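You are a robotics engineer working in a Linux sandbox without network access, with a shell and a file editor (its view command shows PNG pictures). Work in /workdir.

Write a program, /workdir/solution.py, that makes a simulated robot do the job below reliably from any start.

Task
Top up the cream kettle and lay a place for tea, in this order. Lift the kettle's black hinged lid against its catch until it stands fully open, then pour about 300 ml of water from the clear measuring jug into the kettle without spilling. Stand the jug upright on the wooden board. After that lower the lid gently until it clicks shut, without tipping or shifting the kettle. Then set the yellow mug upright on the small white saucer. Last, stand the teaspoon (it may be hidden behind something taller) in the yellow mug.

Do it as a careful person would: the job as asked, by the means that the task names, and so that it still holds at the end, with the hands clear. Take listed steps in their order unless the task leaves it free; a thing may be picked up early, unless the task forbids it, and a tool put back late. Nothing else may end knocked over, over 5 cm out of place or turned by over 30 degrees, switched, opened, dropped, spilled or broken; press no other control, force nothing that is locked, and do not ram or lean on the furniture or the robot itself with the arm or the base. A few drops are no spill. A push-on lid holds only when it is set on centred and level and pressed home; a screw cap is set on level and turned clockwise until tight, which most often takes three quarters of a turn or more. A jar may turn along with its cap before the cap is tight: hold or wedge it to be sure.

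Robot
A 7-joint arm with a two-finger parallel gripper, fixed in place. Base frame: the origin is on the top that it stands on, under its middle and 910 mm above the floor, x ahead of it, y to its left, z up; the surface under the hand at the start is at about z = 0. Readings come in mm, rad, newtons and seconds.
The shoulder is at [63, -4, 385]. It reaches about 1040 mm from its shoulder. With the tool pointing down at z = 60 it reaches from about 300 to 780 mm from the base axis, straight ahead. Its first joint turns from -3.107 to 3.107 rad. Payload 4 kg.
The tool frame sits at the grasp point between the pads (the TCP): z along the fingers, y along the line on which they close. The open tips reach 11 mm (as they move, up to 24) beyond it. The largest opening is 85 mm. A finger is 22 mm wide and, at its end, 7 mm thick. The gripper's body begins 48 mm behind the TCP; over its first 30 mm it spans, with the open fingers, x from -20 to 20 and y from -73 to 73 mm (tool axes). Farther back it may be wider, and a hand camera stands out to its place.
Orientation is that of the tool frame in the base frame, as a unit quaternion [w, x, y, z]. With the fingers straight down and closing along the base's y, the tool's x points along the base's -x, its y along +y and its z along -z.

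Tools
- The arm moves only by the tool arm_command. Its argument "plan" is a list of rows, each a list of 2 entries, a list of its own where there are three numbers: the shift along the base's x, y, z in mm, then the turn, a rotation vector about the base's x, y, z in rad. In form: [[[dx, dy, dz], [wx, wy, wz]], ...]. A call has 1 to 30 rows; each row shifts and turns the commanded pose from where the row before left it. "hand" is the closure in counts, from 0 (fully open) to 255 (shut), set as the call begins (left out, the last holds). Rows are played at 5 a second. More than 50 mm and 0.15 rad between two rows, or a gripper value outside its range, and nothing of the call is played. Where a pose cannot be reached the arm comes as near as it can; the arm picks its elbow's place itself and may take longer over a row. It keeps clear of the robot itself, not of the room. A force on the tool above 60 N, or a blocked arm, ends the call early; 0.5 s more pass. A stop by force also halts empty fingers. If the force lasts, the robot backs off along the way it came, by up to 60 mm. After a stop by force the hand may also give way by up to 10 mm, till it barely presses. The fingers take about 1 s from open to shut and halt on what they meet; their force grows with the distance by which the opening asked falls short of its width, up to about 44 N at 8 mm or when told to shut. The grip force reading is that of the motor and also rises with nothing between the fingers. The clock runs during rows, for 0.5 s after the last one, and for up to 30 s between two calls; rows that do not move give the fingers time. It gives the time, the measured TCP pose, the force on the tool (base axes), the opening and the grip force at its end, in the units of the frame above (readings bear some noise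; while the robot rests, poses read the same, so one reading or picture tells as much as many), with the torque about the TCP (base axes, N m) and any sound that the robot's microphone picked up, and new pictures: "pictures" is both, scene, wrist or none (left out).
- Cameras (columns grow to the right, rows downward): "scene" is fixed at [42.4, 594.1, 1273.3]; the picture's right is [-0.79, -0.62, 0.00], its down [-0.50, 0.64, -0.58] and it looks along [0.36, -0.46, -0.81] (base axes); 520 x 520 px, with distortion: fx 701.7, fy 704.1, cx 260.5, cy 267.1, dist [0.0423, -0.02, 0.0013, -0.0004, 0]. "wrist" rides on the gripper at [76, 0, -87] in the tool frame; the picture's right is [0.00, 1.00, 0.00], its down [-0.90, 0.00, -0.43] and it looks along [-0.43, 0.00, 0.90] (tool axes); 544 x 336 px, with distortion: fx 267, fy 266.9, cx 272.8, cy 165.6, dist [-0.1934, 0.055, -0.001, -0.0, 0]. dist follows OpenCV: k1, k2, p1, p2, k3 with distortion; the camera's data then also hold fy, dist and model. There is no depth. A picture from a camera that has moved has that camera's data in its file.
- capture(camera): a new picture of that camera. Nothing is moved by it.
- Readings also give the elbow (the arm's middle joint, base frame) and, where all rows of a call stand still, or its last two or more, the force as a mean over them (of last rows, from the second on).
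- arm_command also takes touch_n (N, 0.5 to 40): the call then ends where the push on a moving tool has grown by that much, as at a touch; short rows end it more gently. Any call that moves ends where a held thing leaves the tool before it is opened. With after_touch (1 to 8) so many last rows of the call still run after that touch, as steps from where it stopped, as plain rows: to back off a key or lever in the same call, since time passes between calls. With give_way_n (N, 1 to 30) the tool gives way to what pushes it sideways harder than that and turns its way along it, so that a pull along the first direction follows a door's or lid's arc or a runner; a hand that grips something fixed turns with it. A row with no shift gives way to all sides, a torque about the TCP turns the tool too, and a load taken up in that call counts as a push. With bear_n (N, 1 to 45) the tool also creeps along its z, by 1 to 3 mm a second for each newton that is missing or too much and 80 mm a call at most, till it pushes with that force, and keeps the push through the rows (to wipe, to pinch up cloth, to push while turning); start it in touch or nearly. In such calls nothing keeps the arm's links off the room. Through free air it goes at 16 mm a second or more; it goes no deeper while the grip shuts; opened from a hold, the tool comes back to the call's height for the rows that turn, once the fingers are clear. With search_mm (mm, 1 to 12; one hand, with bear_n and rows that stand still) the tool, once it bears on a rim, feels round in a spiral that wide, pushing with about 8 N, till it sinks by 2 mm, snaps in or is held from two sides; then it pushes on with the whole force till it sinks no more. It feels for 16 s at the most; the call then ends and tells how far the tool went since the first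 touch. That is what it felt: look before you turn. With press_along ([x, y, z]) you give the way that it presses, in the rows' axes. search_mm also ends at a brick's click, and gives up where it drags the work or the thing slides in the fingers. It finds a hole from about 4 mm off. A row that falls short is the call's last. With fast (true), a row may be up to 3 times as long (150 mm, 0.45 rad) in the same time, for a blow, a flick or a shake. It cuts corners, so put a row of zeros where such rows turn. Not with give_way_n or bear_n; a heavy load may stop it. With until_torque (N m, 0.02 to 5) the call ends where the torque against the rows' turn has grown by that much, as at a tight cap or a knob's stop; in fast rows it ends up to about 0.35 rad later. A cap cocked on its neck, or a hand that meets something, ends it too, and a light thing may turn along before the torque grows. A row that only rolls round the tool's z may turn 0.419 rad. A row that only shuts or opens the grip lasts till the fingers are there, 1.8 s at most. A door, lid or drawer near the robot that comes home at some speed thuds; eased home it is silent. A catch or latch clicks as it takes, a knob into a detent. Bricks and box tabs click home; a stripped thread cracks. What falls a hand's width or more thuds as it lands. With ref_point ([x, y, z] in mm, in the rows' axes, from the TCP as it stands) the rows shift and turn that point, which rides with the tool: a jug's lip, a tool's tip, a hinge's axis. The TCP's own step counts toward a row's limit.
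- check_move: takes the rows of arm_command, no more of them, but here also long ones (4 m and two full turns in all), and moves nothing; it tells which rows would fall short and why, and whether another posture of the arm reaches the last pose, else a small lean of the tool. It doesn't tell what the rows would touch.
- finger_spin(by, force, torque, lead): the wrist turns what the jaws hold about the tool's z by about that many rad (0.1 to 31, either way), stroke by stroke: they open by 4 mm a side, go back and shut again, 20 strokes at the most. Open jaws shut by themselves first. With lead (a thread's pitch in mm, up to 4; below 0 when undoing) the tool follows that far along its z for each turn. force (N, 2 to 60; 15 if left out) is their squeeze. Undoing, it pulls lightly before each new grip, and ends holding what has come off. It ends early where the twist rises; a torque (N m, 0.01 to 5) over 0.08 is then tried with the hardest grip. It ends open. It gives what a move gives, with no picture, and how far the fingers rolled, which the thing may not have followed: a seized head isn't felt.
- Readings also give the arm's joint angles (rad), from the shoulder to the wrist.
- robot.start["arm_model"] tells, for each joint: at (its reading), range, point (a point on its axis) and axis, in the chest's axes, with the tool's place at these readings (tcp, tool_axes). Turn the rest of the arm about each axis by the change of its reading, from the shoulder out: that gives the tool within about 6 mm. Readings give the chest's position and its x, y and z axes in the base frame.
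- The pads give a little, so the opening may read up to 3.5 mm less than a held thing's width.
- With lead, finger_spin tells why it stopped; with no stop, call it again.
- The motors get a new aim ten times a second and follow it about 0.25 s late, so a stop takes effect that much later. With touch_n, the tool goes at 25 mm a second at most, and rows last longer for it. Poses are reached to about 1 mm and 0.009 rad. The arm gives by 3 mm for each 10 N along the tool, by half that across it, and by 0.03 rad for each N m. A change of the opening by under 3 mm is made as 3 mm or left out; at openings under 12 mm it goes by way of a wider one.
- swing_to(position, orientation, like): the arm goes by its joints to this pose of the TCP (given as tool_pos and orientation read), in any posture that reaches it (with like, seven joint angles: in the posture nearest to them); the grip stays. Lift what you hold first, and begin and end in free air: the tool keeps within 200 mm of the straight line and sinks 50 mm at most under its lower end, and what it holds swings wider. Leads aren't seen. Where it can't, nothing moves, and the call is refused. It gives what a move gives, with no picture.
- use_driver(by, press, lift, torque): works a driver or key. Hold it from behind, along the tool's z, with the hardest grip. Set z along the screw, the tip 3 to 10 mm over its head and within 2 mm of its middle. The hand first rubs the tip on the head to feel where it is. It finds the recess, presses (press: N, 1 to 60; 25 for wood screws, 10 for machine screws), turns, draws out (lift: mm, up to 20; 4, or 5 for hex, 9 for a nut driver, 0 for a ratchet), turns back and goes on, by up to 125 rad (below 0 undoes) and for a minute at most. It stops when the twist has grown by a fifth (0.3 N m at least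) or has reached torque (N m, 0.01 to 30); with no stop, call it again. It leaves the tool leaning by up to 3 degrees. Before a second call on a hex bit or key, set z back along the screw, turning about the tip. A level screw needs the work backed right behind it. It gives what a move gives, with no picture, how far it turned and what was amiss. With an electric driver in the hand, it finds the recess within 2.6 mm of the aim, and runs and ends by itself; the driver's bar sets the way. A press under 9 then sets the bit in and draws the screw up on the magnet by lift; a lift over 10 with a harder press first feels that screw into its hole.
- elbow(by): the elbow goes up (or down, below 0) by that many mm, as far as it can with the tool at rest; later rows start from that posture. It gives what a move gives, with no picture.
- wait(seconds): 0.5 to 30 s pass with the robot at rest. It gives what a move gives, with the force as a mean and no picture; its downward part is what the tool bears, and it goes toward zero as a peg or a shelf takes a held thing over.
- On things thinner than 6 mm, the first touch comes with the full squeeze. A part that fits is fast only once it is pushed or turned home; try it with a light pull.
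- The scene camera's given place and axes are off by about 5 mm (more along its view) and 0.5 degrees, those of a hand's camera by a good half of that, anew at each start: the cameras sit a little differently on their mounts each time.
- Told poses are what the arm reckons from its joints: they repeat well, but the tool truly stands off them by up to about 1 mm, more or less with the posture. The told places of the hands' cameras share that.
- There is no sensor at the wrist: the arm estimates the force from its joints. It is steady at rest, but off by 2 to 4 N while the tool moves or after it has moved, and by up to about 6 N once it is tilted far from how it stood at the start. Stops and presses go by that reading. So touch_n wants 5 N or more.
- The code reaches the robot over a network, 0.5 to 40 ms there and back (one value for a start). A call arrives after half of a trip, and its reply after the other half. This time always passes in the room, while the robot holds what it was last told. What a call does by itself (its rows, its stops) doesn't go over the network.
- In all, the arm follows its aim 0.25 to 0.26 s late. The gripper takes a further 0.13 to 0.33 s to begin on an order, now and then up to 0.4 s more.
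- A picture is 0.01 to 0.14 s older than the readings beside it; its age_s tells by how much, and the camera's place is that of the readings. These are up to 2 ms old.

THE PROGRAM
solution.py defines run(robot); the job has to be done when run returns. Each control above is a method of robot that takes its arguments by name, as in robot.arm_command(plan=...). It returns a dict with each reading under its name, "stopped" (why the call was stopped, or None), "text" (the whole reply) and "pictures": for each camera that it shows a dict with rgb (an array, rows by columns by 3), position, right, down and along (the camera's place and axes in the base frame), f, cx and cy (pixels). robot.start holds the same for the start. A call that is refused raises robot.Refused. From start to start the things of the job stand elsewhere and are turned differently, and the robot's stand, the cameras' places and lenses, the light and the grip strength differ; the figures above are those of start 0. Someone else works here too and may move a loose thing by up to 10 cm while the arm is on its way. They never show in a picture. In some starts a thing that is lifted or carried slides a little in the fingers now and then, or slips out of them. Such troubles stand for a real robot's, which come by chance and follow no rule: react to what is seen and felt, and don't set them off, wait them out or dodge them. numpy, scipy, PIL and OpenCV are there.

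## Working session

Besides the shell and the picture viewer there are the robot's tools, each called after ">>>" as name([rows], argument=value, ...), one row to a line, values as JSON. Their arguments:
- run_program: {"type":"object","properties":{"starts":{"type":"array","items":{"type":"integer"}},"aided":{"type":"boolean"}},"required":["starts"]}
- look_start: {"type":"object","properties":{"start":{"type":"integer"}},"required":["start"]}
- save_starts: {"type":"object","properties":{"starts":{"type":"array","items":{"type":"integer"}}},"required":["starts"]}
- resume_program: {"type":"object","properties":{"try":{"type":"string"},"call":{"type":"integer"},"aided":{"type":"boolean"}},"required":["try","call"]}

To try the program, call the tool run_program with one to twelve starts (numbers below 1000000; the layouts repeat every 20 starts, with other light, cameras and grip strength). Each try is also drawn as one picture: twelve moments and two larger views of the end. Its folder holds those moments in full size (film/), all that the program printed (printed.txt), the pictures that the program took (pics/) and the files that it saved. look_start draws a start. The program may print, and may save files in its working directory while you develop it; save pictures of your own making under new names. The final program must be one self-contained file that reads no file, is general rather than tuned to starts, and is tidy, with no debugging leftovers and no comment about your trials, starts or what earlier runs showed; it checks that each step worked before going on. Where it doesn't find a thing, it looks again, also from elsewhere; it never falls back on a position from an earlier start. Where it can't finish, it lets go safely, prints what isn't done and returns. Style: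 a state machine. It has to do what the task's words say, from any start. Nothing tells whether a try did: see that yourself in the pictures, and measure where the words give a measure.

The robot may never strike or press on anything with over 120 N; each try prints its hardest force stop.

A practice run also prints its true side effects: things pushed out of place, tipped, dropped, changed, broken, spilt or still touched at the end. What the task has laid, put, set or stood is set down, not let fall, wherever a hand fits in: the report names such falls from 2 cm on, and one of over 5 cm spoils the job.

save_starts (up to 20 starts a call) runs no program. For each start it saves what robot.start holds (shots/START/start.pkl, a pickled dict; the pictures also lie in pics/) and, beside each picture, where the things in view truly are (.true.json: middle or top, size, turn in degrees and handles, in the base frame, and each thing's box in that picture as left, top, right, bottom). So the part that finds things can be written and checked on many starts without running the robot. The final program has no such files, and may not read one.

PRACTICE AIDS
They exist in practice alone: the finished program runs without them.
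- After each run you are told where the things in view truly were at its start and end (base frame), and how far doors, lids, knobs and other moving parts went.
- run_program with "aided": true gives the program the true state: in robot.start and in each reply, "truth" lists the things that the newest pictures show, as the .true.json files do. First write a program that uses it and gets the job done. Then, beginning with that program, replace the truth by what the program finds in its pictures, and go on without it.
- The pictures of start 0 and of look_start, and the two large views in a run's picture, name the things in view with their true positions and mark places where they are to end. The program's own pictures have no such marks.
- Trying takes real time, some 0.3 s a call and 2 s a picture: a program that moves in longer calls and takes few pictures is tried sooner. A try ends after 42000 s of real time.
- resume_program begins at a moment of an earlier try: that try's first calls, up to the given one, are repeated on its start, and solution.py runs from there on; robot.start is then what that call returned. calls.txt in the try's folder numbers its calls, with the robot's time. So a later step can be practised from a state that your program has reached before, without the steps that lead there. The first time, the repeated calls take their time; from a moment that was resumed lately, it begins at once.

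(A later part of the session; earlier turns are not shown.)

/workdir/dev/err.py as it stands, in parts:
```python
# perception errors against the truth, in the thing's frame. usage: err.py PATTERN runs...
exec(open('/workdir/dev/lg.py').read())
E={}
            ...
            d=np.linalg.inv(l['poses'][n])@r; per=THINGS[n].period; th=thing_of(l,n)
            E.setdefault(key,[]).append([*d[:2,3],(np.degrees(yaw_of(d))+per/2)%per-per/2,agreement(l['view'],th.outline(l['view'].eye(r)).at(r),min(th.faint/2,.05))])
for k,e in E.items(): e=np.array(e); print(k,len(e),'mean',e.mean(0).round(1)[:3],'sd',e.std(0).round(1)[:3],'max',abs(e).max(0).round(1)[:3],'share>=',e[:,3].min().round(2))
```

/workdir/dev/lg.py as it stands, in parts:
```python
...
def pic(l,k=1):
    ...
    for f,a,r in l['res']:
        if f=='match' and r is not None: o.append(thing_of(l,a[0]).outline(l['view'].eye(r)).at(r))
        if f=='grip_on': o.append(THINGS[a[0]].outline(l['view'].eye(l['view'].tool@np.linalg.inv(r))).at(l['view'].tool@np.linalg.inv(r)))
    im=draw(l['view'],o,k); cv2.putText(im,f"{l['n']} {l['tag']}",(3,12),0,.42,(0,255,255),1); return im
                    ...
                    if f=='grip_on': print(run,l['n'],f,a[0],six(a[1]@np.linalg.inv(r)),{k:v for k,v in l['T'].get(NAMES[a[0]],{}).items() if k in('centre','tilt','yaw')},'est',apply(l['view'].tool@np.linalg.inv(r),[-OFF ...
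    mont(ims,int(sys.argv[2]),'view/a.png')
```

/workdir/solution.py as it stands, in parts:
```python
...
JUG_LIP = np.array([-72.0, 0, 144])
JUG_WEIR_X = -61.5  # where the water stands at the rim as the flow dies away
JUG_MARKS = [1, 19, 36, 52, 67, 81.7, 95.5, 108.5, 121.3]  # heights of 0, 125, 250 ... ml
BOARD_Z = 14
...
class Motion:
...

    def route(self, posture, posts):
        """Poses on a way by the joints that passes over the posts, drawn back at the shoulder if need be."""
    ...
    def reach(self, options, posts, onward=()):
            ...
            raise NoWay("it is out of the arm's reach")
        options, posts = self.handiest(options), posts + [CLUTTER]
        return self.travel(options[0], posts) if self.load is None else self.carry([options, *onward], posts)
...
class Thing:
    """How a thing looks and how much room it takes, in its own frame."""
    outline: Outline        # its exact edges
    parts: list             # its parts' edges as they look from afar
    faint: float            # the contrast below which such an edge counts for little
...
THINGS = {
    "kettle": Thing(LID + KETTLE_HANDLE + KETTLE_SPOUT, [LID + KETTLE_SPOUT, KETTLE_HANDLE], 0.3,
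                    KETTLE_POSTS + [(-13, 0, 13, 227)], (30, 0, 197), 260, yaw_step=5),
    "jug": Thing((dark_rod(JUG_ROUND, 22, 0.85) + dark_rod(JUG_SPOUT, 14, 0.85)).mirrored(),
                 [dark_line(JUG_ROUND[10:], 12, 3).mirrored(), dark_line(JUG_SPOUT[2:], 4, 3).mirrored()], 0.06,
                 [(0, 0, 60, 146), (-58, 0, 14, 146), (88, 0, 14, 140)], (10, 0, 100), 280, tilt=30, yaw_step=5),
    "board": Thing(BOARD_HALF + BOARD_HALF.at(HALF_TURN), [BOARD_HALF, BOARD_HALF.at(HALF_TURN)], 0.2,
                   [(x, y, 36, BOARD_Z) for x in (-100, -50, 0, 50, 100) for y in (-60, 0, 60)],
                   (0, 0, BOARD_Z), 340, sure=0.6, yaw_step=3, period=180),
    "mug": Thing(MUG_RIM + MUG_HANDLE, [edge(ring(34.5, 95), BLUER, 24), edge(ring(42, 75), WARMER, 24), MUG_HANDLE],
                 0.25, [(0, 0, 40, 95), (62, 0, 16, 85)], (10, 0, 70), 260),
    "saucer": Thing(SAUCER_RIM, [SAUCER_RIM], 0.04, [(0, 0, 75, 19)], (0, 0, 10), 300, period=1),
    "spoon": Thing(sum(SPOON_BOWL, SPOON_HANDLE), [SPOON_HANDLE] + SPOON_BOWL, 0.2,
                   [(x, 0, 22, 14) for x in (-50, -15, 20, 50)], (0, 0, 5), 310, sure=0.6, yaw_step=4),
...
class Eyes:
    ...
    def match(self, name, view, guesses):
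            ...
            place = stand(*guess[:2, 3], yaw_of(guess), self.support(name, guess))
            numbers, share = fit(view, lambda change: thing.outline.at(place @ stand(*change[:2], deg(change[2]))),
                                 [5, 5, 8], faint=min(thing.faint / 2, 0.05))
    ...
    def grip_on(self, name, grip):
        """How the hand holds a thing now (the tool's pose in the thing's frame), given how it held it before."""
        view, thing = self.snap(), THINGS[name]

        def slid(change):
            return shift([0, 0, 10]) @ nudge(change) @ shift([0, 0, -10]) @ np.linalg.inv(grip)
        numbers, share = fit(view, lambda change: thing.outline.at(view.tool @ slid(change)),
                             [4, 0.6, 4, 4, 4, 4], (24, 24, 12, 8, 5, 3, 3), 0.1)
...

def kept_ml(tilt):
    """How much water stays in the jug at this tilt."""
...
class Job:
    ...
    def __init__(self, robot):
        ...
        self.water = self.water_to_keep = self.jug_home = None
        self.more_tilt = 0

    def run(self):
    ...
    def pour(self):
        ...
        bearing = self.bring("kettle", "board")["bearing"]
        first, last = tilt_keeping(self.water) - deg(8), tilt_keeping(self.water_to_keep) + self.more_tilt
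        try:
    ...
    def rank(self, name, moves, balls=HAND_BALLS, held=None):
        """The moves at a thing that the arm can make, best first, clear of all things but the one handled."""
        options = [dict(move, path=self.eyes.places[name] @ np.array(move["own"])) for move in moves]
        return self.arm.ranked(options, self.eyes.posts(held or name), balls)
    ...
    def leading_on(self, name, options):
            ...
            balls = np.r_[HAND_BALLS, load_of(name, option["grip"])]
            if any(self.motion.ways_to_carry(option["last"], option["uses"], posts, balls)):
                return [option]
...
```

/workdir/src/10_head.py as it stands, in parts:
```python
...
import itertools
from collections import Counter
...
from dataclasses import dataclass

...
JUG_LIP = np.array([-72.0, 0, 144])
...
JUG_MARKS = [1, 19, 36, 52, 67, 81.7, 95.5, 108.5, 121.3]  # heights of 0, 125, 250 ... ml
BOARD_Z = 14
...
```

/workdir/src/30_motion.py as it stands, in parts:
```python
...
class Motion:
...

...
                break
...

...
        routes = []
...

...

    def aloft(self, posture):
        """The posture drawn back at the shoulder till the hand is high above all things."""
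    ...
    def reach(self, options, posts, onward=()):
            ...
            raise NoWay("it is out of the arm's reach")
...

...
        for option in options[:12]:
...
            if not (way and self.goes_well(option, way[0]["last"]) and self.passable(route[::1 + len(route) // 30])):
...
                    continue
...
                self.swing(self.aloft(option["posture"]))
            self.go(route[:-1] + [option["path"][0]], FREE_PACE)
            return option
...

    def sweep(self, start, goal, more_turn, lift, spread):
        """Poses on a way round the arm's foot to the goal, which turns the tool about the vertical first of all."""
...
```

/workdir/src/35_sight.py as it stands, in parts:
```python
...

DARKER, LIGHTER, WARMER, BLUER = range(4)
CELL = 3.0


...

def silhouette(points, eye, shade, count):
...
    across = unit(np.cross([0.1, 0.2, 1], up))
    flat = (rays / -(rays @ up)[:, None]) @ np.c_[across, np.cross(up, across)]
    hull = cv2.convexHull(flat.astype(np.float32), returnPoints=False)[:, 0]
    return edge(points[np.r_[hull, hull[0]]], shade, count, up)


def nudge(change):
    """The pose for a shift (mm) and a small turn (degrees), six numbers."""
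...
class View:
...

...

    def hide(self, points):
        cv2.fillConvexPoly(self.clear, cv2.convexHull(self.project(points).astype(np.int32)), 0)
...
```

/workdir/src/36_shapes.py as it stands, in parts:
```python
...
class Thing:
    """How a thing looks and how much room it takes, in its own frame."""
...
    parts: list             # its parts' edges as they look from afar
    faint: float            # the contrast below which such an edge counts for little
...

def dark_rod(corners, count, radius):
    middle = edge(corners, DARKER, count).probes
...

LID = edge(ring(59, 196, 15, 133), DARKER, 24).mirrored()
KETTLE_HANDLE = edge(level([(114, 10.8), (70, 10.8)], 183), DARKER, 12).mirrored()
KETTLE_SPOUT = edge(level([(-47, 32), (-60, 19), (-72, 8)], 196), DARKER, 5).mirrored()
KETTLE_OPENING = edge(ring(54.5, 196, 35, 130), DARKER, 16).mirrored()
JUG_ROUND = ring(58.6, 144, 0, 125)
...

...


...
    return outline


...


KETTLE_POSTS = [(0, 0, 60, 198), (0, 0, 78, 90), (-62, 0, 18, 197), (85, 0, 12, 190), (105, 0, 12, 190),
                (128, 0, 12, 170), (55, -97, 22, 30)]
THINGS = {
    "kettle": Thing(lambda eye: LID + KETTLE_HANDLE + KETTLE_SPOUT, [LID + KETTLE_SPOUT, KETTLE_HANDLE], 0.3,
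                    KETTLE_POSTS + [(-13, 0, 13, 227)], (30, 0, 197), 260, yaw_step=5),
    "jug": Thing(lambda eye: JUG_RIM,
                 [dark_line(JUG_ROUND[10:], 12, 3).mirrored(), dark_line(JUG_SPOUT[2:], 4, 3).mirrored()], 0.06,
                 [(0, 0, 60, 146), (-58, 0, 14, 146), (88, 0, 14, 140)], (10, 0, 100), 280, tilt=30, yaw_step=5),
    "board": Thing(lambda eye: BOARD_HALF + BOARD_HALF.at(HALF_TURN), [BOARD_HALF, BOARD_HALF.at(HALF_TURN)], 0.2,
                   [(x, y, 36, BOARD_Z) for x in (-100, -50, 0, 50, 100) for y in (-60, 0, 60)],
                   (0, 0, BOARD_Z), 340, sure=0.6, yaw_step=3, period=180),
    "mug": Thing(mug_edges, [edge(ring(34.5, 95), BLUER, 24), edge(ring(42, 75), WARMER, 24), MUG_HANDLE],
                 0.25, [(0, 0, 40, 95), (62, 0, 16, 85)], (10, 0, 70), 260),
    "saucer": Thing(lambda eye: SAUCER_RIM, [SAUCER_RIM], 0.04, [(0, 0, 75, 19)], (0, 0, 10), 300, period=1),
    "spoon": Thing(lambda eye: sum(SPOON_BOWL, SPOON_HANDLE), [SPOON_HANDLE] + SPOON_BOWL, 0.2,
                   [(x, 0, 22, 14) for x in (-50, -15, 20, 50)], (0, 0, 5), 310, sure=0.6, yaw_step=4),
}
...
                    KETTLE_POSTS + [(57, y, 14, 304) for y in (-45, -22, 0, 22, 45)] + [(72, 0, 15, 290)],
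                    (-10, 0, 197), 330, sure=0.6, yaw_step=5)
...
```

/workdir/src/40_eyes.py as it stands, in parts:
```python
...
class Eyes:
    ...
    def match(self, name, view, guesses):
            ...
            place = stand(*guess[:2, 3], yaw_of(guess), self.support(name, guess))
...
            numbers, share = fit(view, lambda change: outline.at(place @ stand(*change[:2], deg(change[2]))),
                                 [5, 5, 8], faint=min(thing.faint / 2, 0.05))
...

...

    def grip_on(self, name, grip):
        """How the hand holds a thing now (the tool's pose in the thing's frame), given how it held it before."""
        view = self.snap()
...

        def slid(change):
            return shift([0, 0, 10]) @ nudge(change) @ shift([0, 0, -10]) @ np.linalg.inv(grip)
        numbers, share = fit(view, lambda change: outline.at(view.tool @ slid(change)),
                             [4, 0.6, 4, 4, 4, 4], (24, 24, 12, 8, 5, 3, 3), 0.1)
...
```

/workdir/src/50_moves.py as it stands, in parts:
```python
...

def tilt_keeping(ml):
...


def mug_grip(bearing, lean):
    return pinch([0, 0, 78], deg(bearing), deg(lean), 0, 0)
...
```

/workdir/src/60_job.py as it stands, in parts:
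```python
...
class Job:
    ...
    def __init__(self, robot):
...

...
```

```bash
cd /workdir && cp -r src /tmp/src_bak1 && cat > dev/t.py <<'E'
exec(open('dev/ed.py').read())
# ---- routes
span('O','    def route(self, posture, posts):','    def aloft(','''    def exits(self, posture):
        """Ways by the joints up from a posture: drawn back at the shoulder, or with the tool going straight up."""
        back = posture - 0.07 * np.arange(8)[:, None] * SHOULDER
        up, pose = [posture], self.arm.forward(posture[None])[0]
        for height in range(40, 241, 40):
            q, error = self.arm.settle(up[-1][None], raised(pose, height), 4)
            if error[0] > 3 or self.arm.margin(q)[0] < JOINT_MARGIN:
                break
            up.append(q[0])
        return [back[:n] for n in (1, 3, 5, 8)] + [np.array(up[:n]) for n in (3, 5, 7) if n <= len(up)]

    def route(self, start, goal, posts):
        """Poses on a way by the joints between two postures that keeps high over the counter; none if it meets a post."""
        routes = []
        for out, into in itertools.product(self.exits(start), self.exits(goal)):
            across = np.linspace(out[-1], into[-1], 2 + int(np.abs(into[-1] - out[-1]).max() / 0.07))
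            q = np.r_[out, across[1:-1], into[::-1]]
            steps = 6 * np.arange(len(q))
            free, high = (self.arm.clearance(q, obstacles, self.balls) for obstacles in (posts, [CLUTTER]))
            if np.all(free > np.minimum(5, free[0] - 2 + steps)):
                lack = sum((np.minimum(50, np.minimum(clear[0] + steps, clear[-1] + steps[::-1])) - clear).max()
                           for clear in (free, high))
                routes.append((lack + len(q), q[1:]))
        return list(self.arm.forward(min(routes, key=lambda route: route[0])[1])[0]) if routes else []

    def way_in(self, option, posts):
        """The route down to where an option begins."""
        return self.route(self.aloft(option["posture"]), option["posture"], posts)

''')
span('O','        options, posts = self.handiest(options), posts + [CLUTTER]','    def sweep(','''        options = self.handiest(options)
        return self.travel(options, posts) if self.load is None else self.carry([options, *onward], posts + [CLUTTER])

    def travel(self, options, posts):
        """Go by rows if the arm then stands well for the option, else swing it round high up."""
        for option in options[:12]:
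            route = self.route(self.joints, option["posture"], posts)
            way = route and self.arm.ranked([dict(path=route)], [], start=self.joints)
            if not (way and self.goes_well(option, way[0]["last"]) and self.passable(route[::1 + len(route) // 30])):
                route = self.way_in(option, posts)
                if not route:
                    continue
                self.glide(self.route(self.joints, self.aloft(self.joints), posts) or [raised(self.pose, 200)], FREE_PACE)
                self.swing(self.aloft(option["posture"]))
            self.go(route[:-1] + [option["path"][0]], FREE_PACE)
            return option
        raise NoWay("no free way there was found")

''')
sub('J','''            if any(self.motion.ways_to_carry(option["last"], option["uses"], posts, balls)):''','''            if (self.motion.way_in(option, self.eyes.posts())
                    and any(self.motion.ways_to_carry(option["last"], option["uses"], posts, balls))):''')
# ---- pour
sub('H','''JUG_WEIR_X = -61.5  # where the water stands at the rim as the flow dies away
''','''JUG_KEEPS = {88: 35, 82: 75, 78: 102, 73.7: 131, 68.6: 163, 60: 280, 52: 430, 35: 750}  # ml that stay at each tilt
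''')
span('M','def kept_ml(tilt):','def mug_grip(','''def tilt_keeping(ml):
    """The tilt at which so much water stays in the jug."""
    return deg(np.interp(ml, list(JUG_KEEPS.values()), list(JUG_KEEPS)))


''')
sub('J','first, last = tilt_keeping(self.water) - deg(8), tilt_keeping(self.water_to_keep) + self.more_tilt','first, last = tilt_keeping(self.water) - deg(6), min(tilt_keeping(self.water_to_keep) + self.more_tilt, deg(90))')
# ---- outlines
sub('V','def nudge(change):','''def silhouette(points, eye, shade, count):
    """The edge of a convex solid as an eye sees it."""
    rays, up = points - eye, unit(eye - points.mean(0))
    across = unit(np.cross([0.1, 0.2, 1], up))
    flat = (rays / -(rays @ up)[:, None]) @ np.c_[across, np.cross(up, across)]
    hull = cv2.convexHull(flat.astype(np.float32), returnPoints=False)[:, 0]
    return edge(points[np.r_[hull, hull[0]]], shade, count, up)


def nudge(change):''')
sub('V','''    def hide(self, points):''','''    def eye(self, place):
        """Where the camera is in the frame of a thing."""
        return apply(np.linalg.inv(place), self.camera[:3, 3])

    def hide(self, points):''')
sub('S','''    outline: Outline        # its exact edges
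''','''    outline: Callable       # its exact edges as they show to an eye
''')
sub('H','from collections import Counter\n','from collections import Counter\nfrom collections.abc import Callable\n')
sub('S','''KETTLE_POSTS =''','''LID_SOLID = np.concatenate([np.maximum(ring(radius, z), [-38.4, -99, 0]) for radius, z in
                            ((52.6, 193), (58.3, 198.2), (57.6, 201), (45, 204.7), (20, 206.5))])
JUG_RIM = (dark_rod(JUG_ROUND, 22, 0.85) + dark_rod(JUG_SPOUT, 14, 0.85)).mirrored()


def open_kettle_edges(eye):
    """The raised lid hides the opening from behind, and the handle from the front."""
    outline = silhouette(apply(lid_turn(LID_OPEN), LID_SOLID), eye, DARKER, 48)
    if eye[0] < 62 + 0.5 * abs(eye[1]):
        outline += KETTLE_OPENING + KETTLE_SPOUT
    if eye[0] > -30:
        outline += dark_rod([(114, 0, 182), (84, 0, 182)], 6, 10.5)
    return outline


def mug_edges(eye):
    """From aside, the mug's yellow shows only on the wall that faces the eye."""
    bearing, away = np.degrees(np.arctan2(eye[1], eye[0])), np.hypot(*eye[:2])
    if away < 60:
        return MUG_RIM + MUG_HANDLE
    half = np.degrees(np.arccos(39 / away))
    foot = ring(39, 4, bearing - half, bearing + half)
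    wall = edge([foot[0] + 84 * Z, *foot, foot[-1] + 84 * Z], WARMER, 32, unit(eye))
    return edge(ring(37.5, 95, bearing - 100, bearing + 100), BLUER, 24) + wall + MUG_HANDLE


KETTLE_POSTS =''')
sub('S','Thing(LID + KETTLE_HANDLE + KETTLE_SPOUT, ','Thing(lambda eye: LID + KETTLE_HANDLE + KETTLE_SPOUT, ')
sub('S','Thing((dark_rod(JUG_ROUND, 22, 0.85) + dark_rod(JUG_SPOUT, 14, 0.85)).mirrored(),','Thing(lambda eye: JUG_RIM,')
sub('S','Thing(BOARD_HALF + BOARD','Thing(lambda eye: BOARD_HALF + BOARD')
sub('S','Thing(MUG_RIM + MUG_HANDLE,','Thing(mug_edges,')
sub('S','Thing(SAUCER_RIM,','Thing(lambda eye: SAUCER_RIM,')
sub('S','Thing(sum(SPOON','Thing(lambda eye: sum(SPOON')
span('S','OPEN_KETTLE = Thing(','                    KETTLE_POSTS + [(57','''OPEN_KETTLE = Thing(open_kettle_edges, [KETTLE_OPENING, KETTLE_SPOUT], 0.3,
''')
sub('E','''            numbers, share = fit(view, lambda change: thing.outline.at(place @''','''            outline = thing.outline(view.eye(place))
            numbers, share = fit(view, lambda change: outline.at(place @''')
sub('E','''        view, thing = self.snap(), THINGS[name]
''','''        view = self.snap()
        outline = THINGS[name].outline(view.eye(view.tool @ np.linalg.inv(grip)))
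''')
sub('E','lambda change: thing.outline.at(view.tool','lambda change: outline.at(view.tool')
sub('E','''    def grip_on(''','''    def spoon_in_mug(self, view):
        """Whether the spoon's handle breaks the mug's yellow rim, in a view from above."""
        rings = view.project(apply(self.places["mug"], [ring(radius, 94) for radius in np.arange(36, 42, 0.5)]))
        warmth = ndimage.map_coordinates(view.fields[WARMER], np.moveaxis(rings, -1, 0)[::-1], order=1)
        yellow = warmth.max(0) - np.median(warmth[0])
        return yellow.min() < 0.45 * np.median(yellow)

    def grip_on(''')
sub('J','''        self.eyes.locate("mug")
        self.done = 6''','''        if not self.eyes.spoon_in_mug(self.eyes.locate("mug")):
            return self.take_spoon
        self.done = 6''')
# ---- varied retries
sub('J','''        self.more_tilt = 0
''','''        self.more_tilt = self.doubt = 0
        self.chance = np.random.default_rng(0)
''')
sub('J','''            visits[state] += 1
''','''            self.doubt = visits[state]
            visits[state] += 1
''')
sub('J','''        """The moves at a thing that the arm can make, best first, clear of all things but the one handled."""
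        options = [dict(move, path=self.eyes.places[name] @ np.array(move["own"])) for move in moves]''','''        """The moves at a thing that the arm can make, best first, clear of all things but the one handled.

        The more often a state has been tried, the more the order is shuffled, so that other moves get their turn.
        """
        options = [dict(move, path=self.eyes.places[name] @ np.array(move["own"]),
                        cost=move.get("cost", 0) + 0.5 * self.doubt * self.chance.random()) for move in moves]''')
for f in ('dev/lg.py',):
    sub(f,"thing_of(l,a[0]).outline.at(r)","thing_of(l,a[0]).outline(l['view'].eye(r)).at(r)")
    sub(f,"THINGS[a[0]].outline.at(l['view'].tool@np.linalg.inv(r))","THINGS[a[0]].outline(l['view'].eye(l['view'].tool@np.linalg.inv(r))).at(l['view'].tool@np.linalg.inv(r))")
sub('dev/err.py',"th.outline.at(r)","th.outline(l['view'].eye(r)).at(r)")
E
python3 dev/t.py
cat > dev/rematch.py <<'E'
# re-run match() with the present code on logged views (aided runs). usage: rematch.py NAME runs...
exec(open('/workdir/dev/lg.py').read())
name=sys.argv[1]
for run in sys.argv[2:]:
    for l in logs(run):
        ms=[a for f,a,r in l['res'] if f=='match' and a[0]==name]
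        if not ms or name not in l['poses'] or (name=='kettle' and l['lid']<.7): continue
        e=Eyes.__new__(Eyes); e.places=l['places']; e.lid=l['lid']; v=l['view']; T=l['poses'][name]
        if l['held']: v.hide(apply(v.tool,load_of(l['held'],l['grip'])[:,:3]))
        th=e.thing(name); sure=th.sure; th.sure=0; r=e.match(name,v,[T@stand(3,-2,.03)]); th.sure=sure
        bad=[agreement(v,th.outline(v.eye(b)).at(b),.05) for b in [e.match(name,v,[T@stand(x,y)]) for x,y in((25,0),(0,-25),(-18,18))] if b is not None and gap(b,r)>8]
        print(run,l['n'],l['tag'][-18:],v.eye(T).round(),six(np.linalg.inv(T)@r)[[0,1,5]],round(agreement(v,th.outline(v.eye(r)).at(r),.05),2),np.round(bad,2), e.spoon_in_mug(v) if name=='mug' and 'check' in l['tag'] else '')
E
python3 dev/rematch.py mug 015_start0 015_start12; python3 dev/rematch.py kettle 015_start0 015_start12 014_start12 013_start4 | head -36
```

```text
015_start0 197 mug/look/view_from [ 15.  -0. 329.] [0.6 0.3 0. ] 0.99 [] 
015_start0 201 lift:mug/grasp:mug [ 82.  74. 245.] [ 1.5  0.  -1.3] 0.59 [] 
015_start0 209 mug/look/view_from [ 11.   2. 381.] [-0.   0.1 -0.1] 0.99 [] 
015_start0 213 lift:mug/grasp:mug [-28.  36. 272.] [-0.1 -0.1 -1.8] 0.98 [] 
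015_start0 233 mug/look/view_from [ 12.   3. 334.] [ 0.2 -0.3  0. ] 0.99 [] False
015_start0 263 mug/peek/view_from [215.  96. 375.] [ 1.1 -0.3 -1.6] 0.6 [] True
015_start0 266 mug/peek/view_from [203.  92. 362.] [ 1.4  0.  -1.2] 0.59 [] True
015_start0 269 mug/peek/view_from [207.  94. 366.] [ 1.1 -0.2 -1.4] 0.59 [] True
015_start0 281 mug/look/view_from [  9.   1. 336.] [ 0.  -0.4  0.1] 0.98 [] True
015_start12 184 mug/look/view_from [ 11.   7. 386.] [ 0.3  1.4 -0.1] 1.0 [] 
015_start12 188 lift:mug/grasp:mug [ 38.  25. 279.] [ 0.6  0.9 -0.7] 0.94 [] 
015_start12 208 mug/look/view_from [ 12.   5. 342.] [ 1.   2.2 -0.4] 0.98 [] False
015_start12 238 mug/peek/view_from [ 116. -109.  354.] [1.8 2.1 1.5] 0.64 [] True
015_start12 241 mug/peek/view_from [ 132. -124.  394.] [1.5 2.4 1.5] 0.63 [] True
015_start12 244 mug/peek/view_from [ 132. -127.  397.] [1.3 2.8 1.1] 0.61 [] True
015_start12 256 mug/look/view_from [ 11.   5. 341.] [ 1.2  1.6 -0.3] 0.98 [] True
015_start0 47 tle/look/view_from [-12.   2. 526.] [ 3.2 -1.   0.3] 0.51 [] 
015_start0 63 tle/look/view_from [-12.   1. 525.] [ 3.4 -1.6  0.2] 0.48 [] 
015_start0 73 tle/look/view_from [-10.   1. 526.] [ 2.5 -0.4  0.3] 0.53 [] 
015_start0 88 tle/peek/view_from [-94. 224. 422.] [-1.6 -0.2 -0.1] 0.79 [] 
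015_start0 121 tle/look/view_from [ -9.   0. 526.] [-2.4 -0.3 -0. ] 0.84 [] 
015_start0 137 tle/peek/view_from [-94. 208. 435.] [-1.7 -0.3 -0.1] 0.71 [] 
015_start0 169 tle/look/view_from [-10.   1. 526.] [-2.2 -0.3  0.3] 0.9 [] 
015_start0 172 g_lid/grasp:kettle [285.  32. 288.] [ 1.2 -0.2  0.2] 0.81 [] 
015_start12 47 tle/look/view_from [ -5.  -0. 532.] [ 0.8 -0.5  0.3] 0.72 [] 
015_start12 63 tle/peek/view_from [-143. -183.  442.] [ 0.5 -1.1  0.4] 0.76 [] 
015_start12 99 tle/look/view_from [ -3.  -2. 533.] [ 0.8 -0.   0.5] 0.75 [] 
015_start12 114 tle/peek/view_from [ -79. -234.  426.] [ 0.3 -1.2  0.3] 0.7 [] 
015_start12 150 tle/look/view_from [ -3.  -2. 531.] [1.2 0.2 0.3] 0.79 [] 
015_start12 154 g_lid/grasp:kettle [291. -16. 336.] [ 2.3 -2.4  1. ] 0.8 [] 
015_start12 158 tle/look/view_from [ -2.  -0. 531.] [0.6 0.8 0.2] 0.83 [] 
015_start12 161 g_lid/grasp:kettle [291. -19. 335.] [ 1.5 -2.1  0.7] 0.8 [] 
014_start12 44 tle/look/view_from [ -7.  -0. 532.] [0.5 0.2 0.2] 0.76 [] 
014_start12 48  [291. -18. 335.] [ 1.4 -1.8  0.9] 0.82 [] 
014_start12 95 tle/look/view_from [ -6.   4. 531.] [ 0.4  1.3 -0.5] 0.73 [] 
014_start12 99  [291. -21. 337.] [ 1.7 -1.2  0.4] 0.77 [] 
014_start12 147 tle/look/view_from [ -6.   1. 532.] [ 0.6  0.6 -0.3] 0.73 [] 
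014_start12 151  [290. -20. 337.] [ 1.5 -1.8  0.3] 0.8 [] 
013_start4 40 tle/look/view_from [ -7.  -0. 532.] [-1.   0.6  0.5] 0.82 [] 
013_start4 59 tle/peek/view_from [203. -87. 441.] [ 0.2 -0.6  1.3] 0.89 [] 
013_start4 97 tle/look/view_from [ -7.  -0. 532.] [-0.8  0.1  0.4] 0.83 [] 
013_start4 114 tle/peek/view_from [236. -10. 425.] [ 1.  -1.3  1.8] 0.86 [] 
013_start4 117 tle/peek/view_from [276.  66. 448.] [ 1.   1.3 -0.2] 0.8 [] 
013_start4 120 tle/peek/view_from [273. 250. 472.] [ 0.3  1.8 -0.9] 0.68 [] 
013_start4 156 tle/look/view_from [ -7.  -0. 532.] [-0.5  0.4  0.4] 0.78 [] 
013_start4 173 tle/peek/view_from [235.  -6. 426.] [ 1.1 -1.1  1.8] 0.84 [] 
013_start4 176 tle/peek/view_from [275.  74. 448.] [0.4 0.1 0.4] 0.92 [] 
013_start4 179 tle/peek/view_from [270. 259. 469.] [0.3 2.9 1.7] 0.67 [] 
013_start4 215 tle/look/view_from [ -6.   0. 532.] [-0.5  1.3  0.3] 0.84 [] 
013_start4 232 tle/peek/view_from [237.  -8. 425.] [ 1.  -0.9  1.8] 0.86 [] 
013_start4 235 tle/peek/view_from [277.  70. 446.] [0.4 0.2 0.4] 0.83 [] 
013_start4 238 tle/peek/view_from [273. 255. 469.] [ 0.5  1.7 -0.7] 0.65 [] 
```

```bash
cd /workdir && cat > dev/t.py <<'E'
exec(open('/workdir/dev/lg.py').read())
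ims=[]
def show(l,name,P,k,mid,S=220):
    v=l['view']; o=thing_of(l,name).outline(v.eye(P)).at(P); b=draw(v,[],k)
    px,n,of,c=v.edges(o,3)
    for p,nn,f,cc in zip(px,n,of,c):
        cv2.circle(b,tuple(((p+.5)*k-.5).astype(int)),1,(0,0,255),-1)
        if cc>.05: cv2.circle(b,tuple(((p+nn*f+.5)*k-.5).astype(int)),1,(0,255,0),-1)
    c=v.project(apply(P,mid)).astype(int); x0,y0=max(0,c[0]*k-S),max(0,c[1]*k-S); im=np.zeros((2*S,2*S,3),np.uint8); t=b[y0:y0+2*S,x0:x0+2*S]; im[:t.shape[0],:t.shape[1]]=t; ims.append(im)
L={l['n']:l for l in logs('015_start0')}
show(L[201],'mug',L[201]['poses']['mug'],3,[0,0,50],240); show(L[263],'mug',shift([0,0,6])@L[263]['poses']['mug'],4,[0,0,50],240); show(L[47],'kettle',L[47]['poses']['kettle'],3,[10,0,200],240)
mont(ims,3,'view/a.png')
E
python3 dev/t.py
```

```text
(no output)
```

View /workdir/view/a.png

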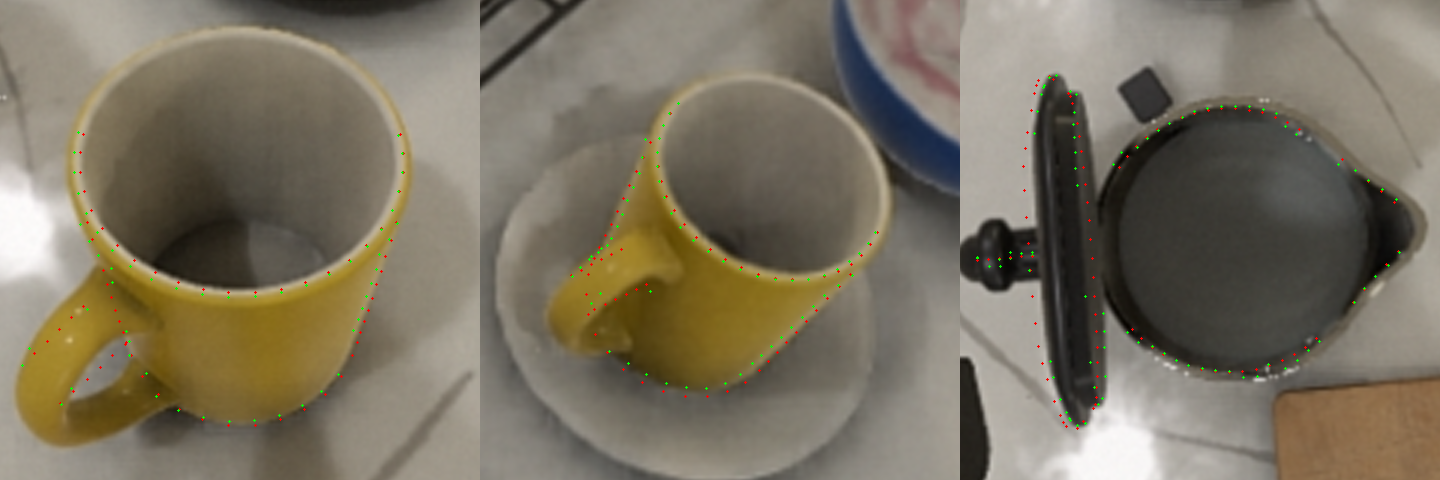

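```bash
cd /workdir && cat > dev/t.py <<'E'
exec(open('/workdir/dev/lg.py').read())
for run in ('015_start0','015_start12','013_start4'):
    last=None
    for l in logs(run):
        t=l['T'].get('kettle lid')
        if t and (t['centre'],t.get('tilt'))!=last: last=(t['centre'],t.get('tilt')); print(run,l['n'],apply(np.linalg.inv(l['poses']['kettle']),t['centre']).round(1) if 'kettle' in l['poses'] else '',{k:v for k,v in t.items() if k not in('name','centre')})
E
python3 dev/t.py; python3 dev/calls.py 015_start0 29 44;  python3 dev/calls.py 015_start0 173 190
```

```text
015_start0 3 [  3.   1. 199.] {'handles': [[610.0, -43.0, 222.0]], 'moves': 'turns', 'axis': [-1.0, 0.0, 0.0], 'pivot': [610.0, 32.0, 199.0], 'now': -0.0, 'shut_open': [0.0, 82.0]}
015_start0 43 [ 53.   0. 256.] {'handles': [[610.0, 44.0, 276.0]], 'moves': 'turns', 'axis': [-1.0, 0.01, 0.0], 'pivot': [610.0, 31.0, 199.0], 'now': 82.0, 'shut_open': [0.0, 82.0]}
015_start0 73 [ 53.    0.6 256. ] {'handles': [[610.0, 42.0, 276.0]], 'moves': 'turns', 'axis': [-1.0, -0.02, 0.0], 'pivot': [611.0, 29.0, 199.0], 'now': 81.9, 'shut_open': [0.0, 82.0]}
015_start0 191 [  3.    0.5 199. ] {'handles': [[612.0, -45.0, 222.0]], 'moves': 'turns', 'axis': [-1.0, -0.02, 0.0], 'pivot': [610.0, 29.0, 199.0], 'now': -0.0, 'shut_open': [0.0, 82.0]}
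015_start12 4 [  3.    0.5 199. ] {'handles': [[663.0, 44.0, 222.0]], 'moves': 'turns', 'axis': [1.0, 0.02, 0.0], 'pivot': [665.0, -30.0, 199.0], 'now': -0.0, 'shut_open': [0.0, 82.0]}
015_start12 44 [ 53.    0.6 256. ] {'handles': [[665.0, -43.0, 276.0]], 'moves': 'turns', 'axis': [1.0, 0.02, 0.0], 'pivot': [664.0, -30.0, 199.0], 'now': 82.0, 'shut_open': [0.0, 82.0]}
015_start12 178 [  3.    0.5 199. ] {'handles': [[663.0, 44.0, 222.0]], 'moves': 'turns', 'axis': [1.0, 0.02, 0.0], 'pivot': [664.0, -30.0, 199.0], 'now': -0.0, 'shut_open': [0.0, 82.0]}
013_start4 3 [  3.   1. 199.] {'handles': [[660.0, -43.0, 222.0]], 'moves': 'turns', 'axis': [-1.0, 0.0, 0.0], 'pivot': [660.0, 32.0, 199.0], 'now': -0.0, 'shut_open': [0.0, 82.0]}
013_start4 37 [ 53.   1. 256.] {'handles': [[660.0, 44.0, 276.0]], 'moves': 'turns', 'axis': [-1.0, 0.0, 0.0], 'pivot': [660.0, 31.0, 199.0], 'now': 82.0, 'shut_open': [0.0, 82.0]}
013_start4 434 [ 53.    0.4 256. ] {'handles': [[660.0, 45.0, 276.0]], 'moves': 'turns', 'axis': [-1.0, 0.02, 0.0], 'pivot': [660.0, 32.0, 199.0], 'now': 82.0, 'shut_open': [0.0, 82.0]}
29 open_lid/swing_lid/grasp:kettle a 9 t47 [606, -44, 238] F [-0.5, -0.9, -0.8] w 49.2 0  
30 open_lid/swing_lid/grasp:kettle/open_to a 3 t49 [606, -43, 238] F [-0.7, 1.8, -0.2] w 23.9 44  
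31 open_lid/swing_lid a 6 t50 [607, -36, 249] F [-1.9, 0.8, -0.3] w 23.9 44  
32 open_lid/swing_lid a 6 t53 [606, -27, 259] F [0.9, 0.0, 0.3] w 23.9 44  
33 open_lid/swing_lid a 6 t55 [607, -17, 268] F [1.9, 0.4, 0.7] w 23.9 44  
34 open_lid/swing_lid a 6 t56 [607, -5, 274] F [0.3, 0.3, 0.2] w 23.9 44  
35 open_lid/swing_lid a 6 t58 [607, 7, 280] F [-1.1, -0.4, -0.9] w 23.9 44  
36 open_lid/swing_lid a 6 t60 [607, 21, 282] F [-1.0, 0.6, 1.8] w 23.9 44  
37 open_lid/swing_lid a 6 t62 [607, 35, 283] F [-2.1, 1.0, 0.2] w 23.9 44  
38 open_lid/swing_lid a 6 t64 [607, 47, 281] F [-0.3, 1.1, 0.0] w 23.9 44  
39 open_lid/swing_lid a 6 t65 [607, 60, 277] F [2.7, -0.1, -0.3] w 23.9 44  
40 open_lid/swing_lid/release/open_to a 3 t67 [607, 60, 277] F [-0.4, 0.5, -2.2] w 49.2 0  
41 open_lid/swing_lid/release a 9 t69 [581, 156, 289] F [-0.5, 0.1, -2.8] w 49.2 0  
42 open_lid/swing_lid/release/open_to a 3 t71 [581, 156, 289] F [-0.4, 0.1, -3.0] w 85.1 0  
44 take_jug/locate:kettle/look/view_from/travel a 4 t73 [586, 167, 421] F [-1.4, 0.1, -3.1] w 85.1 0  
173 shut_lid/swing_lid/grasp:kettle/open_to a 3 t387 [558, 144, 262] F [-1.1, -0.1, -3.0] w 49.2 0  ['stops so far: 1, the hardest at 60 N']
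174 shut_lid/swing_lid/grasp:kettle a 9 t391 [604, 58, 274] F [-0.9, 1.2, -2.2] w 49.2 0  ['stops so far: 1, the hardest at 60 N']
175 shut_lid/swing_lid/grasp:kettle/open_to a 3 t393 [604, 58, 274] F [0.0, 0.3, -1.9] w 23.6 44  ['stops so far: 1, the hardest at 60 N']
176 shut_lid/swing_lid a 6 t395 [604, 44, 278] F [-1.2, 0.5, -3.6] w 23.6 44  ['stops so far: 1, the hardest at 60 N']
177 shut_lid/swing_lid a 6 t397 [604, 30, 279] F [-0.8, 1.0, -0.5] w 23.6 44  ['stops so far: 1, the hardest at 60 N']
178 shut_lid/swing_lid a 6 t398 [604, 16, 278] F [1.3, 0.2, -1.0] w 23.6 44  ['stops so far: 1, the hardest at 60 N']
179 shut_lid/swing_lid a 6 t400 [605, 2, 275] F [0.7, -1.7, -1.0] w 23.6 44  ['stops so far: 1, the hardest at 60 N']
180 shut_lid/swing_lid a 6 t402 [605, -10, 269] F [-1.8, -0.9, -1.8] w 23.6 44  ['stops so far: 1, the hardest at 60 N']
181 shut_lid/swing_lid a 6 t404 [605, -22, 261] F [0.0, 1.2, -2.9] w 23.6 44  ['stops so far: 1, the hardest at 60 N']
182 shut_lid/swing_lid a 6 t405 [606, -32, 251] F [-1.2, 0.1, -1.6] w 23.6 44  ['stops so far: 1, the hardest at 60 N']
183 shut_lid/swing_lid a 10 t408 [605, -39, 242] F [-0.9, -0.7, 0.4] w 23.6 44  ['stops so far: 1, the hardest at 60 N']
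184 shut_lid/swing_lid a 4 t409 [605, -40, 240] F [1.0, 0.4, -2.5] w 23.6 44  ['stops so far: 1, the hardest at 60 N']
185 shut_lid/swing_lid a 2 t410 [605, -40, 240] F [-0.8, 3.0, 0.3] w 23.6 44  ['stops so far: 1, the hardest at 60 N']
186 shut_lid/swing_lid a 2 t411 [605, -41, 240] F [-1.8, 3.2, 2.4] w 23.6 44  ['stops so far: 1, the hardest at 60 N']
187 shut_lid/swing_lid a 2 t412 [606, -42, 237] F [-0.8, 0.3, 0.7] w 23.6 44  ['heard: click', 'stops so far: 1, the hardest at 60 N']
188 shut_lid/swing_lid/release/open_to a 3 t414 [605, -43, 236] F [-1.9, 0.0, -1.8] w 49.2 0  ['stops so far: 1, the hardest at 60 N']
189 shut_lid/swing_lid/release a 9 t416 [562, -20, 323] F [-0.3, -1.1, -2.0] w 49.2 0  ['stops so far: 1, the hardest at 60 N']
190 shut_lid/swing_lid/release/open_to a 3 t418 [562, -20, 323] F [-0.2, -1.2, -2.3] w 85.1 0  ['stops so far: 1, the hardest at 60 N']
```

```bash
cd /workdir && cat > dev/t.py <<'E'
exec(open('/workdir/dev/lg.py').read())
def tune(V,model,sp,thr=.1):
    p=np.zeros(len(sp)); sp=np.array(sp,float)
    for it in range(8):
        A=[];b=[]
        for view,P in V:
            f=lambda p:model(p,view.eye(P)).at(P); px,n,of,c=view.edges(f(p),3); ok=np.nan_to_num(c)>thr
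            J=np.array([np.sum((view.project(f(p+e*.1).probes[:,0])-px)*n,1)/.1 for e in np.eye(len(p))]).T
            w=1/(1+(of/1.)**2); A.append((J*w[:,None])[ok]); b.append((of*w)[ok])
        A=np.concatenate(A); b=np.concatenate(b); p=p+np.linalg.solve(A.T@A+np.diag(1/sp**2),A.T@b-p/sp**2)
    return p.round(1),np.std(b)
K=[];M=[]
for run in ('013_start4','015_start12','015_start0'):
  for l in logs(run):
    ms={a[0] for f,a,r in l['res'] if f=='match'}; v=l['view']
    if 'kettle' in ms and l['lid']>.7 and 'kettle' in l['poses'] and v.eye(l['poses']['kettle'])[0]<60 and l['n']<200:
        T=l['poses']['kettle']@shift([-1,0,0]); o=silhouette(apply(lid_turn(LID_OPEN), LID_SOLID), v.eye(T), DARKER, 48)
        x,q=fit(v,lambda c:o.at(T@stand(c[0],c[1],deg(c[2]))),[2,2,1]); K.append((v,T@stand(x[0],x[1],deg(x[2])))); print(run,l['n'],x+[-1,0,0],round(q,2))
    if 'mug' in ms and np.hypot(*v.eye(l['poses']['mug'])[:2])>60:
        T=l['places']['mug']; M.append((v,T))
print(tune(K,lambda p,e:edge(ring(54.5+p[0],196,35,130)+[p[1],0,0],DARKER,16).mirrored()+edge(level([(-47,32+p[2]),(-60,19+p[3]),(-72,8+p[4])],196),DARKER,5).mirrored(),[2,2,3,3,3]))
def mug(p,eye):
    bearing, away = np.degrees(np.arctan2(eye[1], eye[0])), np.hypot(*eye[:2]); half = np.degrees(np.arccos(39 / away))
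    foot = ring(37+p[0], 4+p[1], bearing - half, bearing + half); top=ring(38.5+p[2],88,bearing-half,bearing+half)
    return edge(ring(37.5+p[3], 95, bearing - 100, bearing + 100), BLUER, 24)+edge([top[0], *foot, top[-1]], WARMER, 32, unit(eye))
print(len(M),tune(M,mug,[2,3,2,1]))
ims=[]
for v,T in M[:5]:
    b=draw(v,[edge([(48,0,76),(62,0,73),(70,0,62),(70,0,48),(61,0,36),(48,0,33)],0,12,Y).at(T)],4); c=v.project(apply(T,[50,0,55])).astype(int)*4; ims.append(np.ascontiguousarray(np.pad(b,((200,200),(200,200),(0,0)))[c[1]+50:c[1]+350,c[0]+50:c[0]+350]))
mont(ims,5,'view/a.png')
E
python3 dev/t.py
```

```text
013_start4 40 [-1.14  0.52  0.14] 0.79
013_start4 97 [-0.84  0.32  0.24] 0.9
013_start4 156 [-0.78  0.34  0.11] 0.81
015_start12 47 [ 0.71 -0.4   0.3 ] 0.75
015_start12 63 [ 0.22 -0.07 -0.2 ] 0.81
015_start12 99 [0.65 0.19 0.37] 0.67
015_start12 114 [ 0.43 -0.05  0.13] 0.77
015_start12 150 [0.88 0.04 0.31] 0.67
015_start12 158 [0.44 0.27 0.23] 0.79
015_start0 47 [-3.01 -0.21 -0.26] 0.85
015_start0 63 [-2.59 -0.44 -0.29] 0.85
015_start0 73 [-2.27 -0.46  0.25] 0.83
015_start0 88 [-1.78 -0.04 -0.07] 0.73
015_start0 121 [-2.44  0.07 -0.09] 0.94
015_start0 137 [-2.1   0.23  0.  ] 0.69
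015_start0 169 [-2.33 -0.04  0.09] 0.98
(array([ 0.5,  0.8, -4. , -2. , -0.2]), np.float64(0.3221080108580719))
7 (array([-1.2, -0.6,  0.9,  0. ]), np.float64(0.351659323492708))
```

View /workdir/view/a.png

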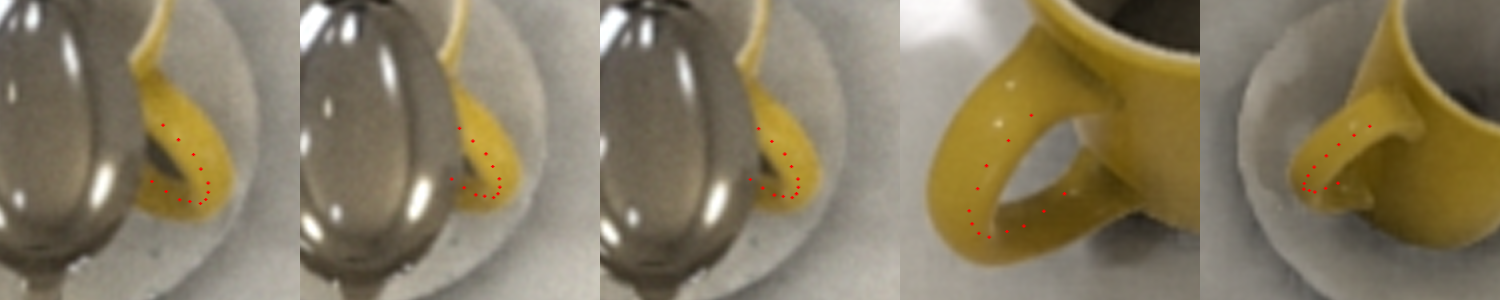

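```bash
cd /workdir && cat > dev/t.py <<'E'
exec(open('dev/ed.py').read())
span('S','def dark_rod(','LID = edge','''def rod(corners, shade, count, radius, up=Z):
    middle = edge(corners, shade, count, up).probes
    return Outline(middle, shade, radius) + Outline(middle, OPPOSITE[shade], -radius)


''')
sub('V','DARKER, LIGHTER, WARMER, BLUER = range(4)\n','DARKER, LIGHTER, WARMER, BLUER = range(4)\nOPPOSITE = {DARKER: LIGHTER, WARMER: BLUER}\n')
sub('S','dark_rod(JUG_ROUND, 22, 0.85) + dark_rod(JUG_SPOUT, 14, 0.85)','rod(JUG_ROUND, DARKER, 22, 0.85) + rod(JUG_SPOUT, DARKER, 14, 0.85)')
sub('S','dark_rod([(114, 0, 182), (84, 0, 182)], 6, 10.5)','rod([(114, 0, 182), (84, 0, 182)], DARKER, 6, 10.5)')
sub('S','KETTLE_OPENING = edge(ring(54.5, 196, 35, 130), DARKER, 16).mirrored()','KETTLE_OPENING = edge(ring(55, 196, 35, 130) + 0.8 * X, DARKER, 16).mirrored()\nOPEN_SPOUT = edge(level([(-47, 28), (-60, 17), (-72, 8)], 196), DARKER, 5).mirrored()')
sub('S','outline += KETTLE_OPENING + KETTLE_SPOUT','outline += KETTLE_OPENING + OPEN_SPOUT')
sub('S','[KETTLE_OPENING, KETTLE_SPOUT]','[KETTLE_OPENING, OPEN_SPOUT]')
span('S','    foot = ring(39, 4','KETTLE_POSTS =','''    foot, top = (ring(radius, z, bearing - half, bearing + half) for radius, z in ((35.8, 3.4), (39.4, 88)))
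    return (edge(ring(37.5, 95, bearing - 100, bearing + 100), BLUER, 32) + edge([top[0], *foot, top[-1]], WARMER, 40, unit(eye))
            + rod([(56, 0, 79), (65, 0, 76), (72, 0, 65), (72, 0, 50)], WARMER, 5, 6.5, Y))


''')
E
python3 dev/t.py; cat > dev/rematch.py <<'E'
# re-run match() with the present code on logged views (aided runs), from perturbed guesses. usage: rematch.py runs...
exec(open('/workdir/dev/lg.py').read())
rng=np.random.default_rng(0); R={}; fit0=fit
for reaches in ((5,3,2,2),(8,5,3,2,2)):
  fit=lambda v,s,sp,faint:fit0(v,s,sp,reaches,faint); R={}
  for run in sys.argv[1:]:
    for l in logs(run):
      for name in {a[0] for f,a,r in l['res'] if f=='match'}:
        if name not in l['poses']: continue
        e=Eyes.__new__(Eyes); e.places=l['places']; e.lid=l['lid']; v=l['view']; T=l['poses'][name]
        if l['held']: v.hide(apply(v.tool,load_of(l['held'],l['grip'])[:,:3]))
        th=e.thing(name); key=name+('O' if th is OPEN_KETTLE else '')+(' g' if 'grasp' in l['tag'] else ' p' if 'peek' in l['tag'] else '')
        for k in range(4):
            a=k*np.pi/2+rng.random(); sure=th.sure; th.sure=0; r=e.match(name,v,[T@stand(4*np.cos(a),4*np.sin(a),rng.normal()*.04)]); th.sure=sure
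            if r is None: R.setdefault(key,[]).append([0,0,0,0]); continue
            d=np.linalg.inv(T)@r; R.setdefault(key,[]).append([*d[:2,3],np.degrees(yaw_of(d))*(th.period>1),agreement(v,th.outline(v.eye(r)).at(r),min(th.faint/2,.05))])
  print(reaches)
  for k,e in sorted(R.items()): e=np.array(e); print(' ',k,len(e),'mean',e.mean(0).round(1)[:3],'max',abs(e).max(0).round(1)[:3],'share',np.percentile(e[:,3],[0,10,50]).round(2))
E
python3 dev/rematch.py 015_start0 015_start12 014_start12 013_start4
```

```text
(5, 3, 2, 2)
  board 56 mean [ 0.9 -0.8 -0.1] max [2.  2.4 4.1] share [0.29 0.79 0.83]
  board p 40 mean [ 5.9  0.6 -0.2] max [10.7  4.3  1.6] share [0.65 0.69 0.92]
  jug 108 mean [ 0.  -0.6  0.1] max [1.1 1.4 1.8] share [0.85 0.94 1.  ]
  jug g 48 mean [ 0.2 -0.2  0.5] max [4.1 3.1 9.8] share [0.35 0.55 0.74]
  kettle 36 mean [0.9 0.2 0.2] max [2.2 1.  6.2] share [0.73 0.74 0.93]
  kettle g 12 mean [ 0.6 -0.   0.4] max [2.5 0.6 3.6] share [0.7  0.73 0.94]
  kettleO 88 mean [-0.2  0.1  0.2] max [5.5 3.7 4.9] share [0.4  0.58 0.8 ]
  kettleO g 12 mean [ 1.   0.3 -1.4] max [4.9 4.5 6.6] share [0.38 0.55 0.78]
  kettleO p 92 mean [0.3 0.4 0.3] max [1.9 3.8 5.9] share [0.52 0.63 0.81]
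  mug 28 mean [ 0.5  0.7 -0.7] max [ 1.2  2.2 10.2] share [0.83 0.98 0.99]
  mug g 12 mean [ 0.4  0.3 -0.9] max [1.5 1.  5.5] share [0.4 0.8 0.9]
  mug p 24 mean [ 1.   1.1 -1. ] max [1.7 2.8 8.6] share [0.55 0.6  0.75]
  saucer 20 mean [ 0.8 -0.7  0. ] max [1.2 2.  0. ] share [0.92 0.94 1.  ]
  saucer p 8 mean [1.5 0.4 0. ] max [2.1 2.2 0. ] share [0.91 0.91 0.95]
  spoon 16 mean [0.6 0.7 0.4] max [5.1 2.3 3.5] share [0.42 0.81 0.88]
  spoon g 16 mean [-0.5  0.3 -0.4] max [3.7 2.9 5.5] share [0.31 0.5  0.78]
(8, 5, 3, 2, 2)
  board 56 mean [ 0.9 -0.7 -0.1] max [1.9 2.4 0.3] share [0.74 0.79 0.83]
  board p 40 mean [ 6.4  0.6 -0.2] max [10.8  4.3  0.4] share [0.65 0.69 0.94]
  jug 108 mean [ 0.  -0.6  0.1] max [1.1 1.3 1.5] share [0.85 0.94 1.  ]
  jug g 48 mean [ 0.  -0.7  0.2] max [ 0.8  1.1 10.4] share [0.7  0.72 0.77]
  kettle 36 mean [0.9 0.2 0.2] max [2.2 1.  8.8] share [0.71 0.91 0.94]
  kettle g 12 mean [ 0.6 -0.  -0.1] max [2.6 0.6 6.3] share [0.7  0.79 0.94]
  kettleO 88 mean [-0.5  0.2  0.1] max [3.1 3.2 2.7] share [0.75 0.77 0.81]
  kettleO g 12 mean [ 1.6 -1.6  0.8] max [3.  5.3 5.4] share [0.7  0.72 0.8 ]
  kettleO p 92 mean [0.4 0.5 0.8] max [1.9 3.8 3.4] share [0.63 0.67 0.82]
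  mug 28 mean [ 0.5  0.7 -0.1] max [1.1 2.2 0.4] share [0.98 0.98 0.99]
  mug g 12 mean [ 0.7  0.4 -1.6] max [ 1.6  1.  11.7] share [0.8 0.8 0.9]
  mug p 24 mean [ 1.   1.1 -0.8] max [ 1.7  2.8 10.3] share [0.59 0.61 0.75]
  saucer 20 mean [ 0.8 -0.7  0. ] max [1.2 2.  0. ] share [0.92 0.94 1.  ]
  saucer p 8 mean [1.5 0.4 0. ] max [2.1 2.2 0. ] share [0.91 0.91 0.96]
  spoon 16 mean [0.9 0.9 0.5] max [1.7 2.3 1.2] share [0.83 0.85 0.88]
  spoon g 16 mean [-0.8  0.4  0.4] max [3.  1.6 2.1] share [0.75 0.75 0.84]
```

```bash
cd /workdir && cat > dev/t.py <<'E'
exec(open('/workdir/dev/lg.py').read())
ims=[]
for run,ns in (('015_start0',(53,79,128)),('015_start12',(54,105,82)),('013_start4',(47,104,86))):
  for l in logs(run):
    if ('grasp:jug' in l['tag'] or 'recheck:board' in l['tag']) and l['n']<135:
        name='jug' if 'grasp' in l['tag'] else 'board'
        v=l['view']; P=l['poses'][name]
        if l['held']: v.hide(apply(v.tool,load_of(l['held'],l['grip'])[:,:3]))
        o=thing_of(l,name).outline(v.eye(P)).at(P); b=draw(v,[],1); b[v.clear==0]//=2
        px,n,of,c=v.edges(o,3)
        for p,nn,f,cc in zip(px,n,of,c): cv2.circle(b,tuple(p.astype(int)),1,(0,255,0) if cc>.03 and abs(f)<2 else (0,0,255),-1)
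        cv2.putText(b,f"{run} {l['n']}",(3,14),0,.5,(0,255,255),1); ims.append(b)
mont(ims[:12],3,'view/a.png')
E
python3 dev/t.py
```

```text
(no output)
```

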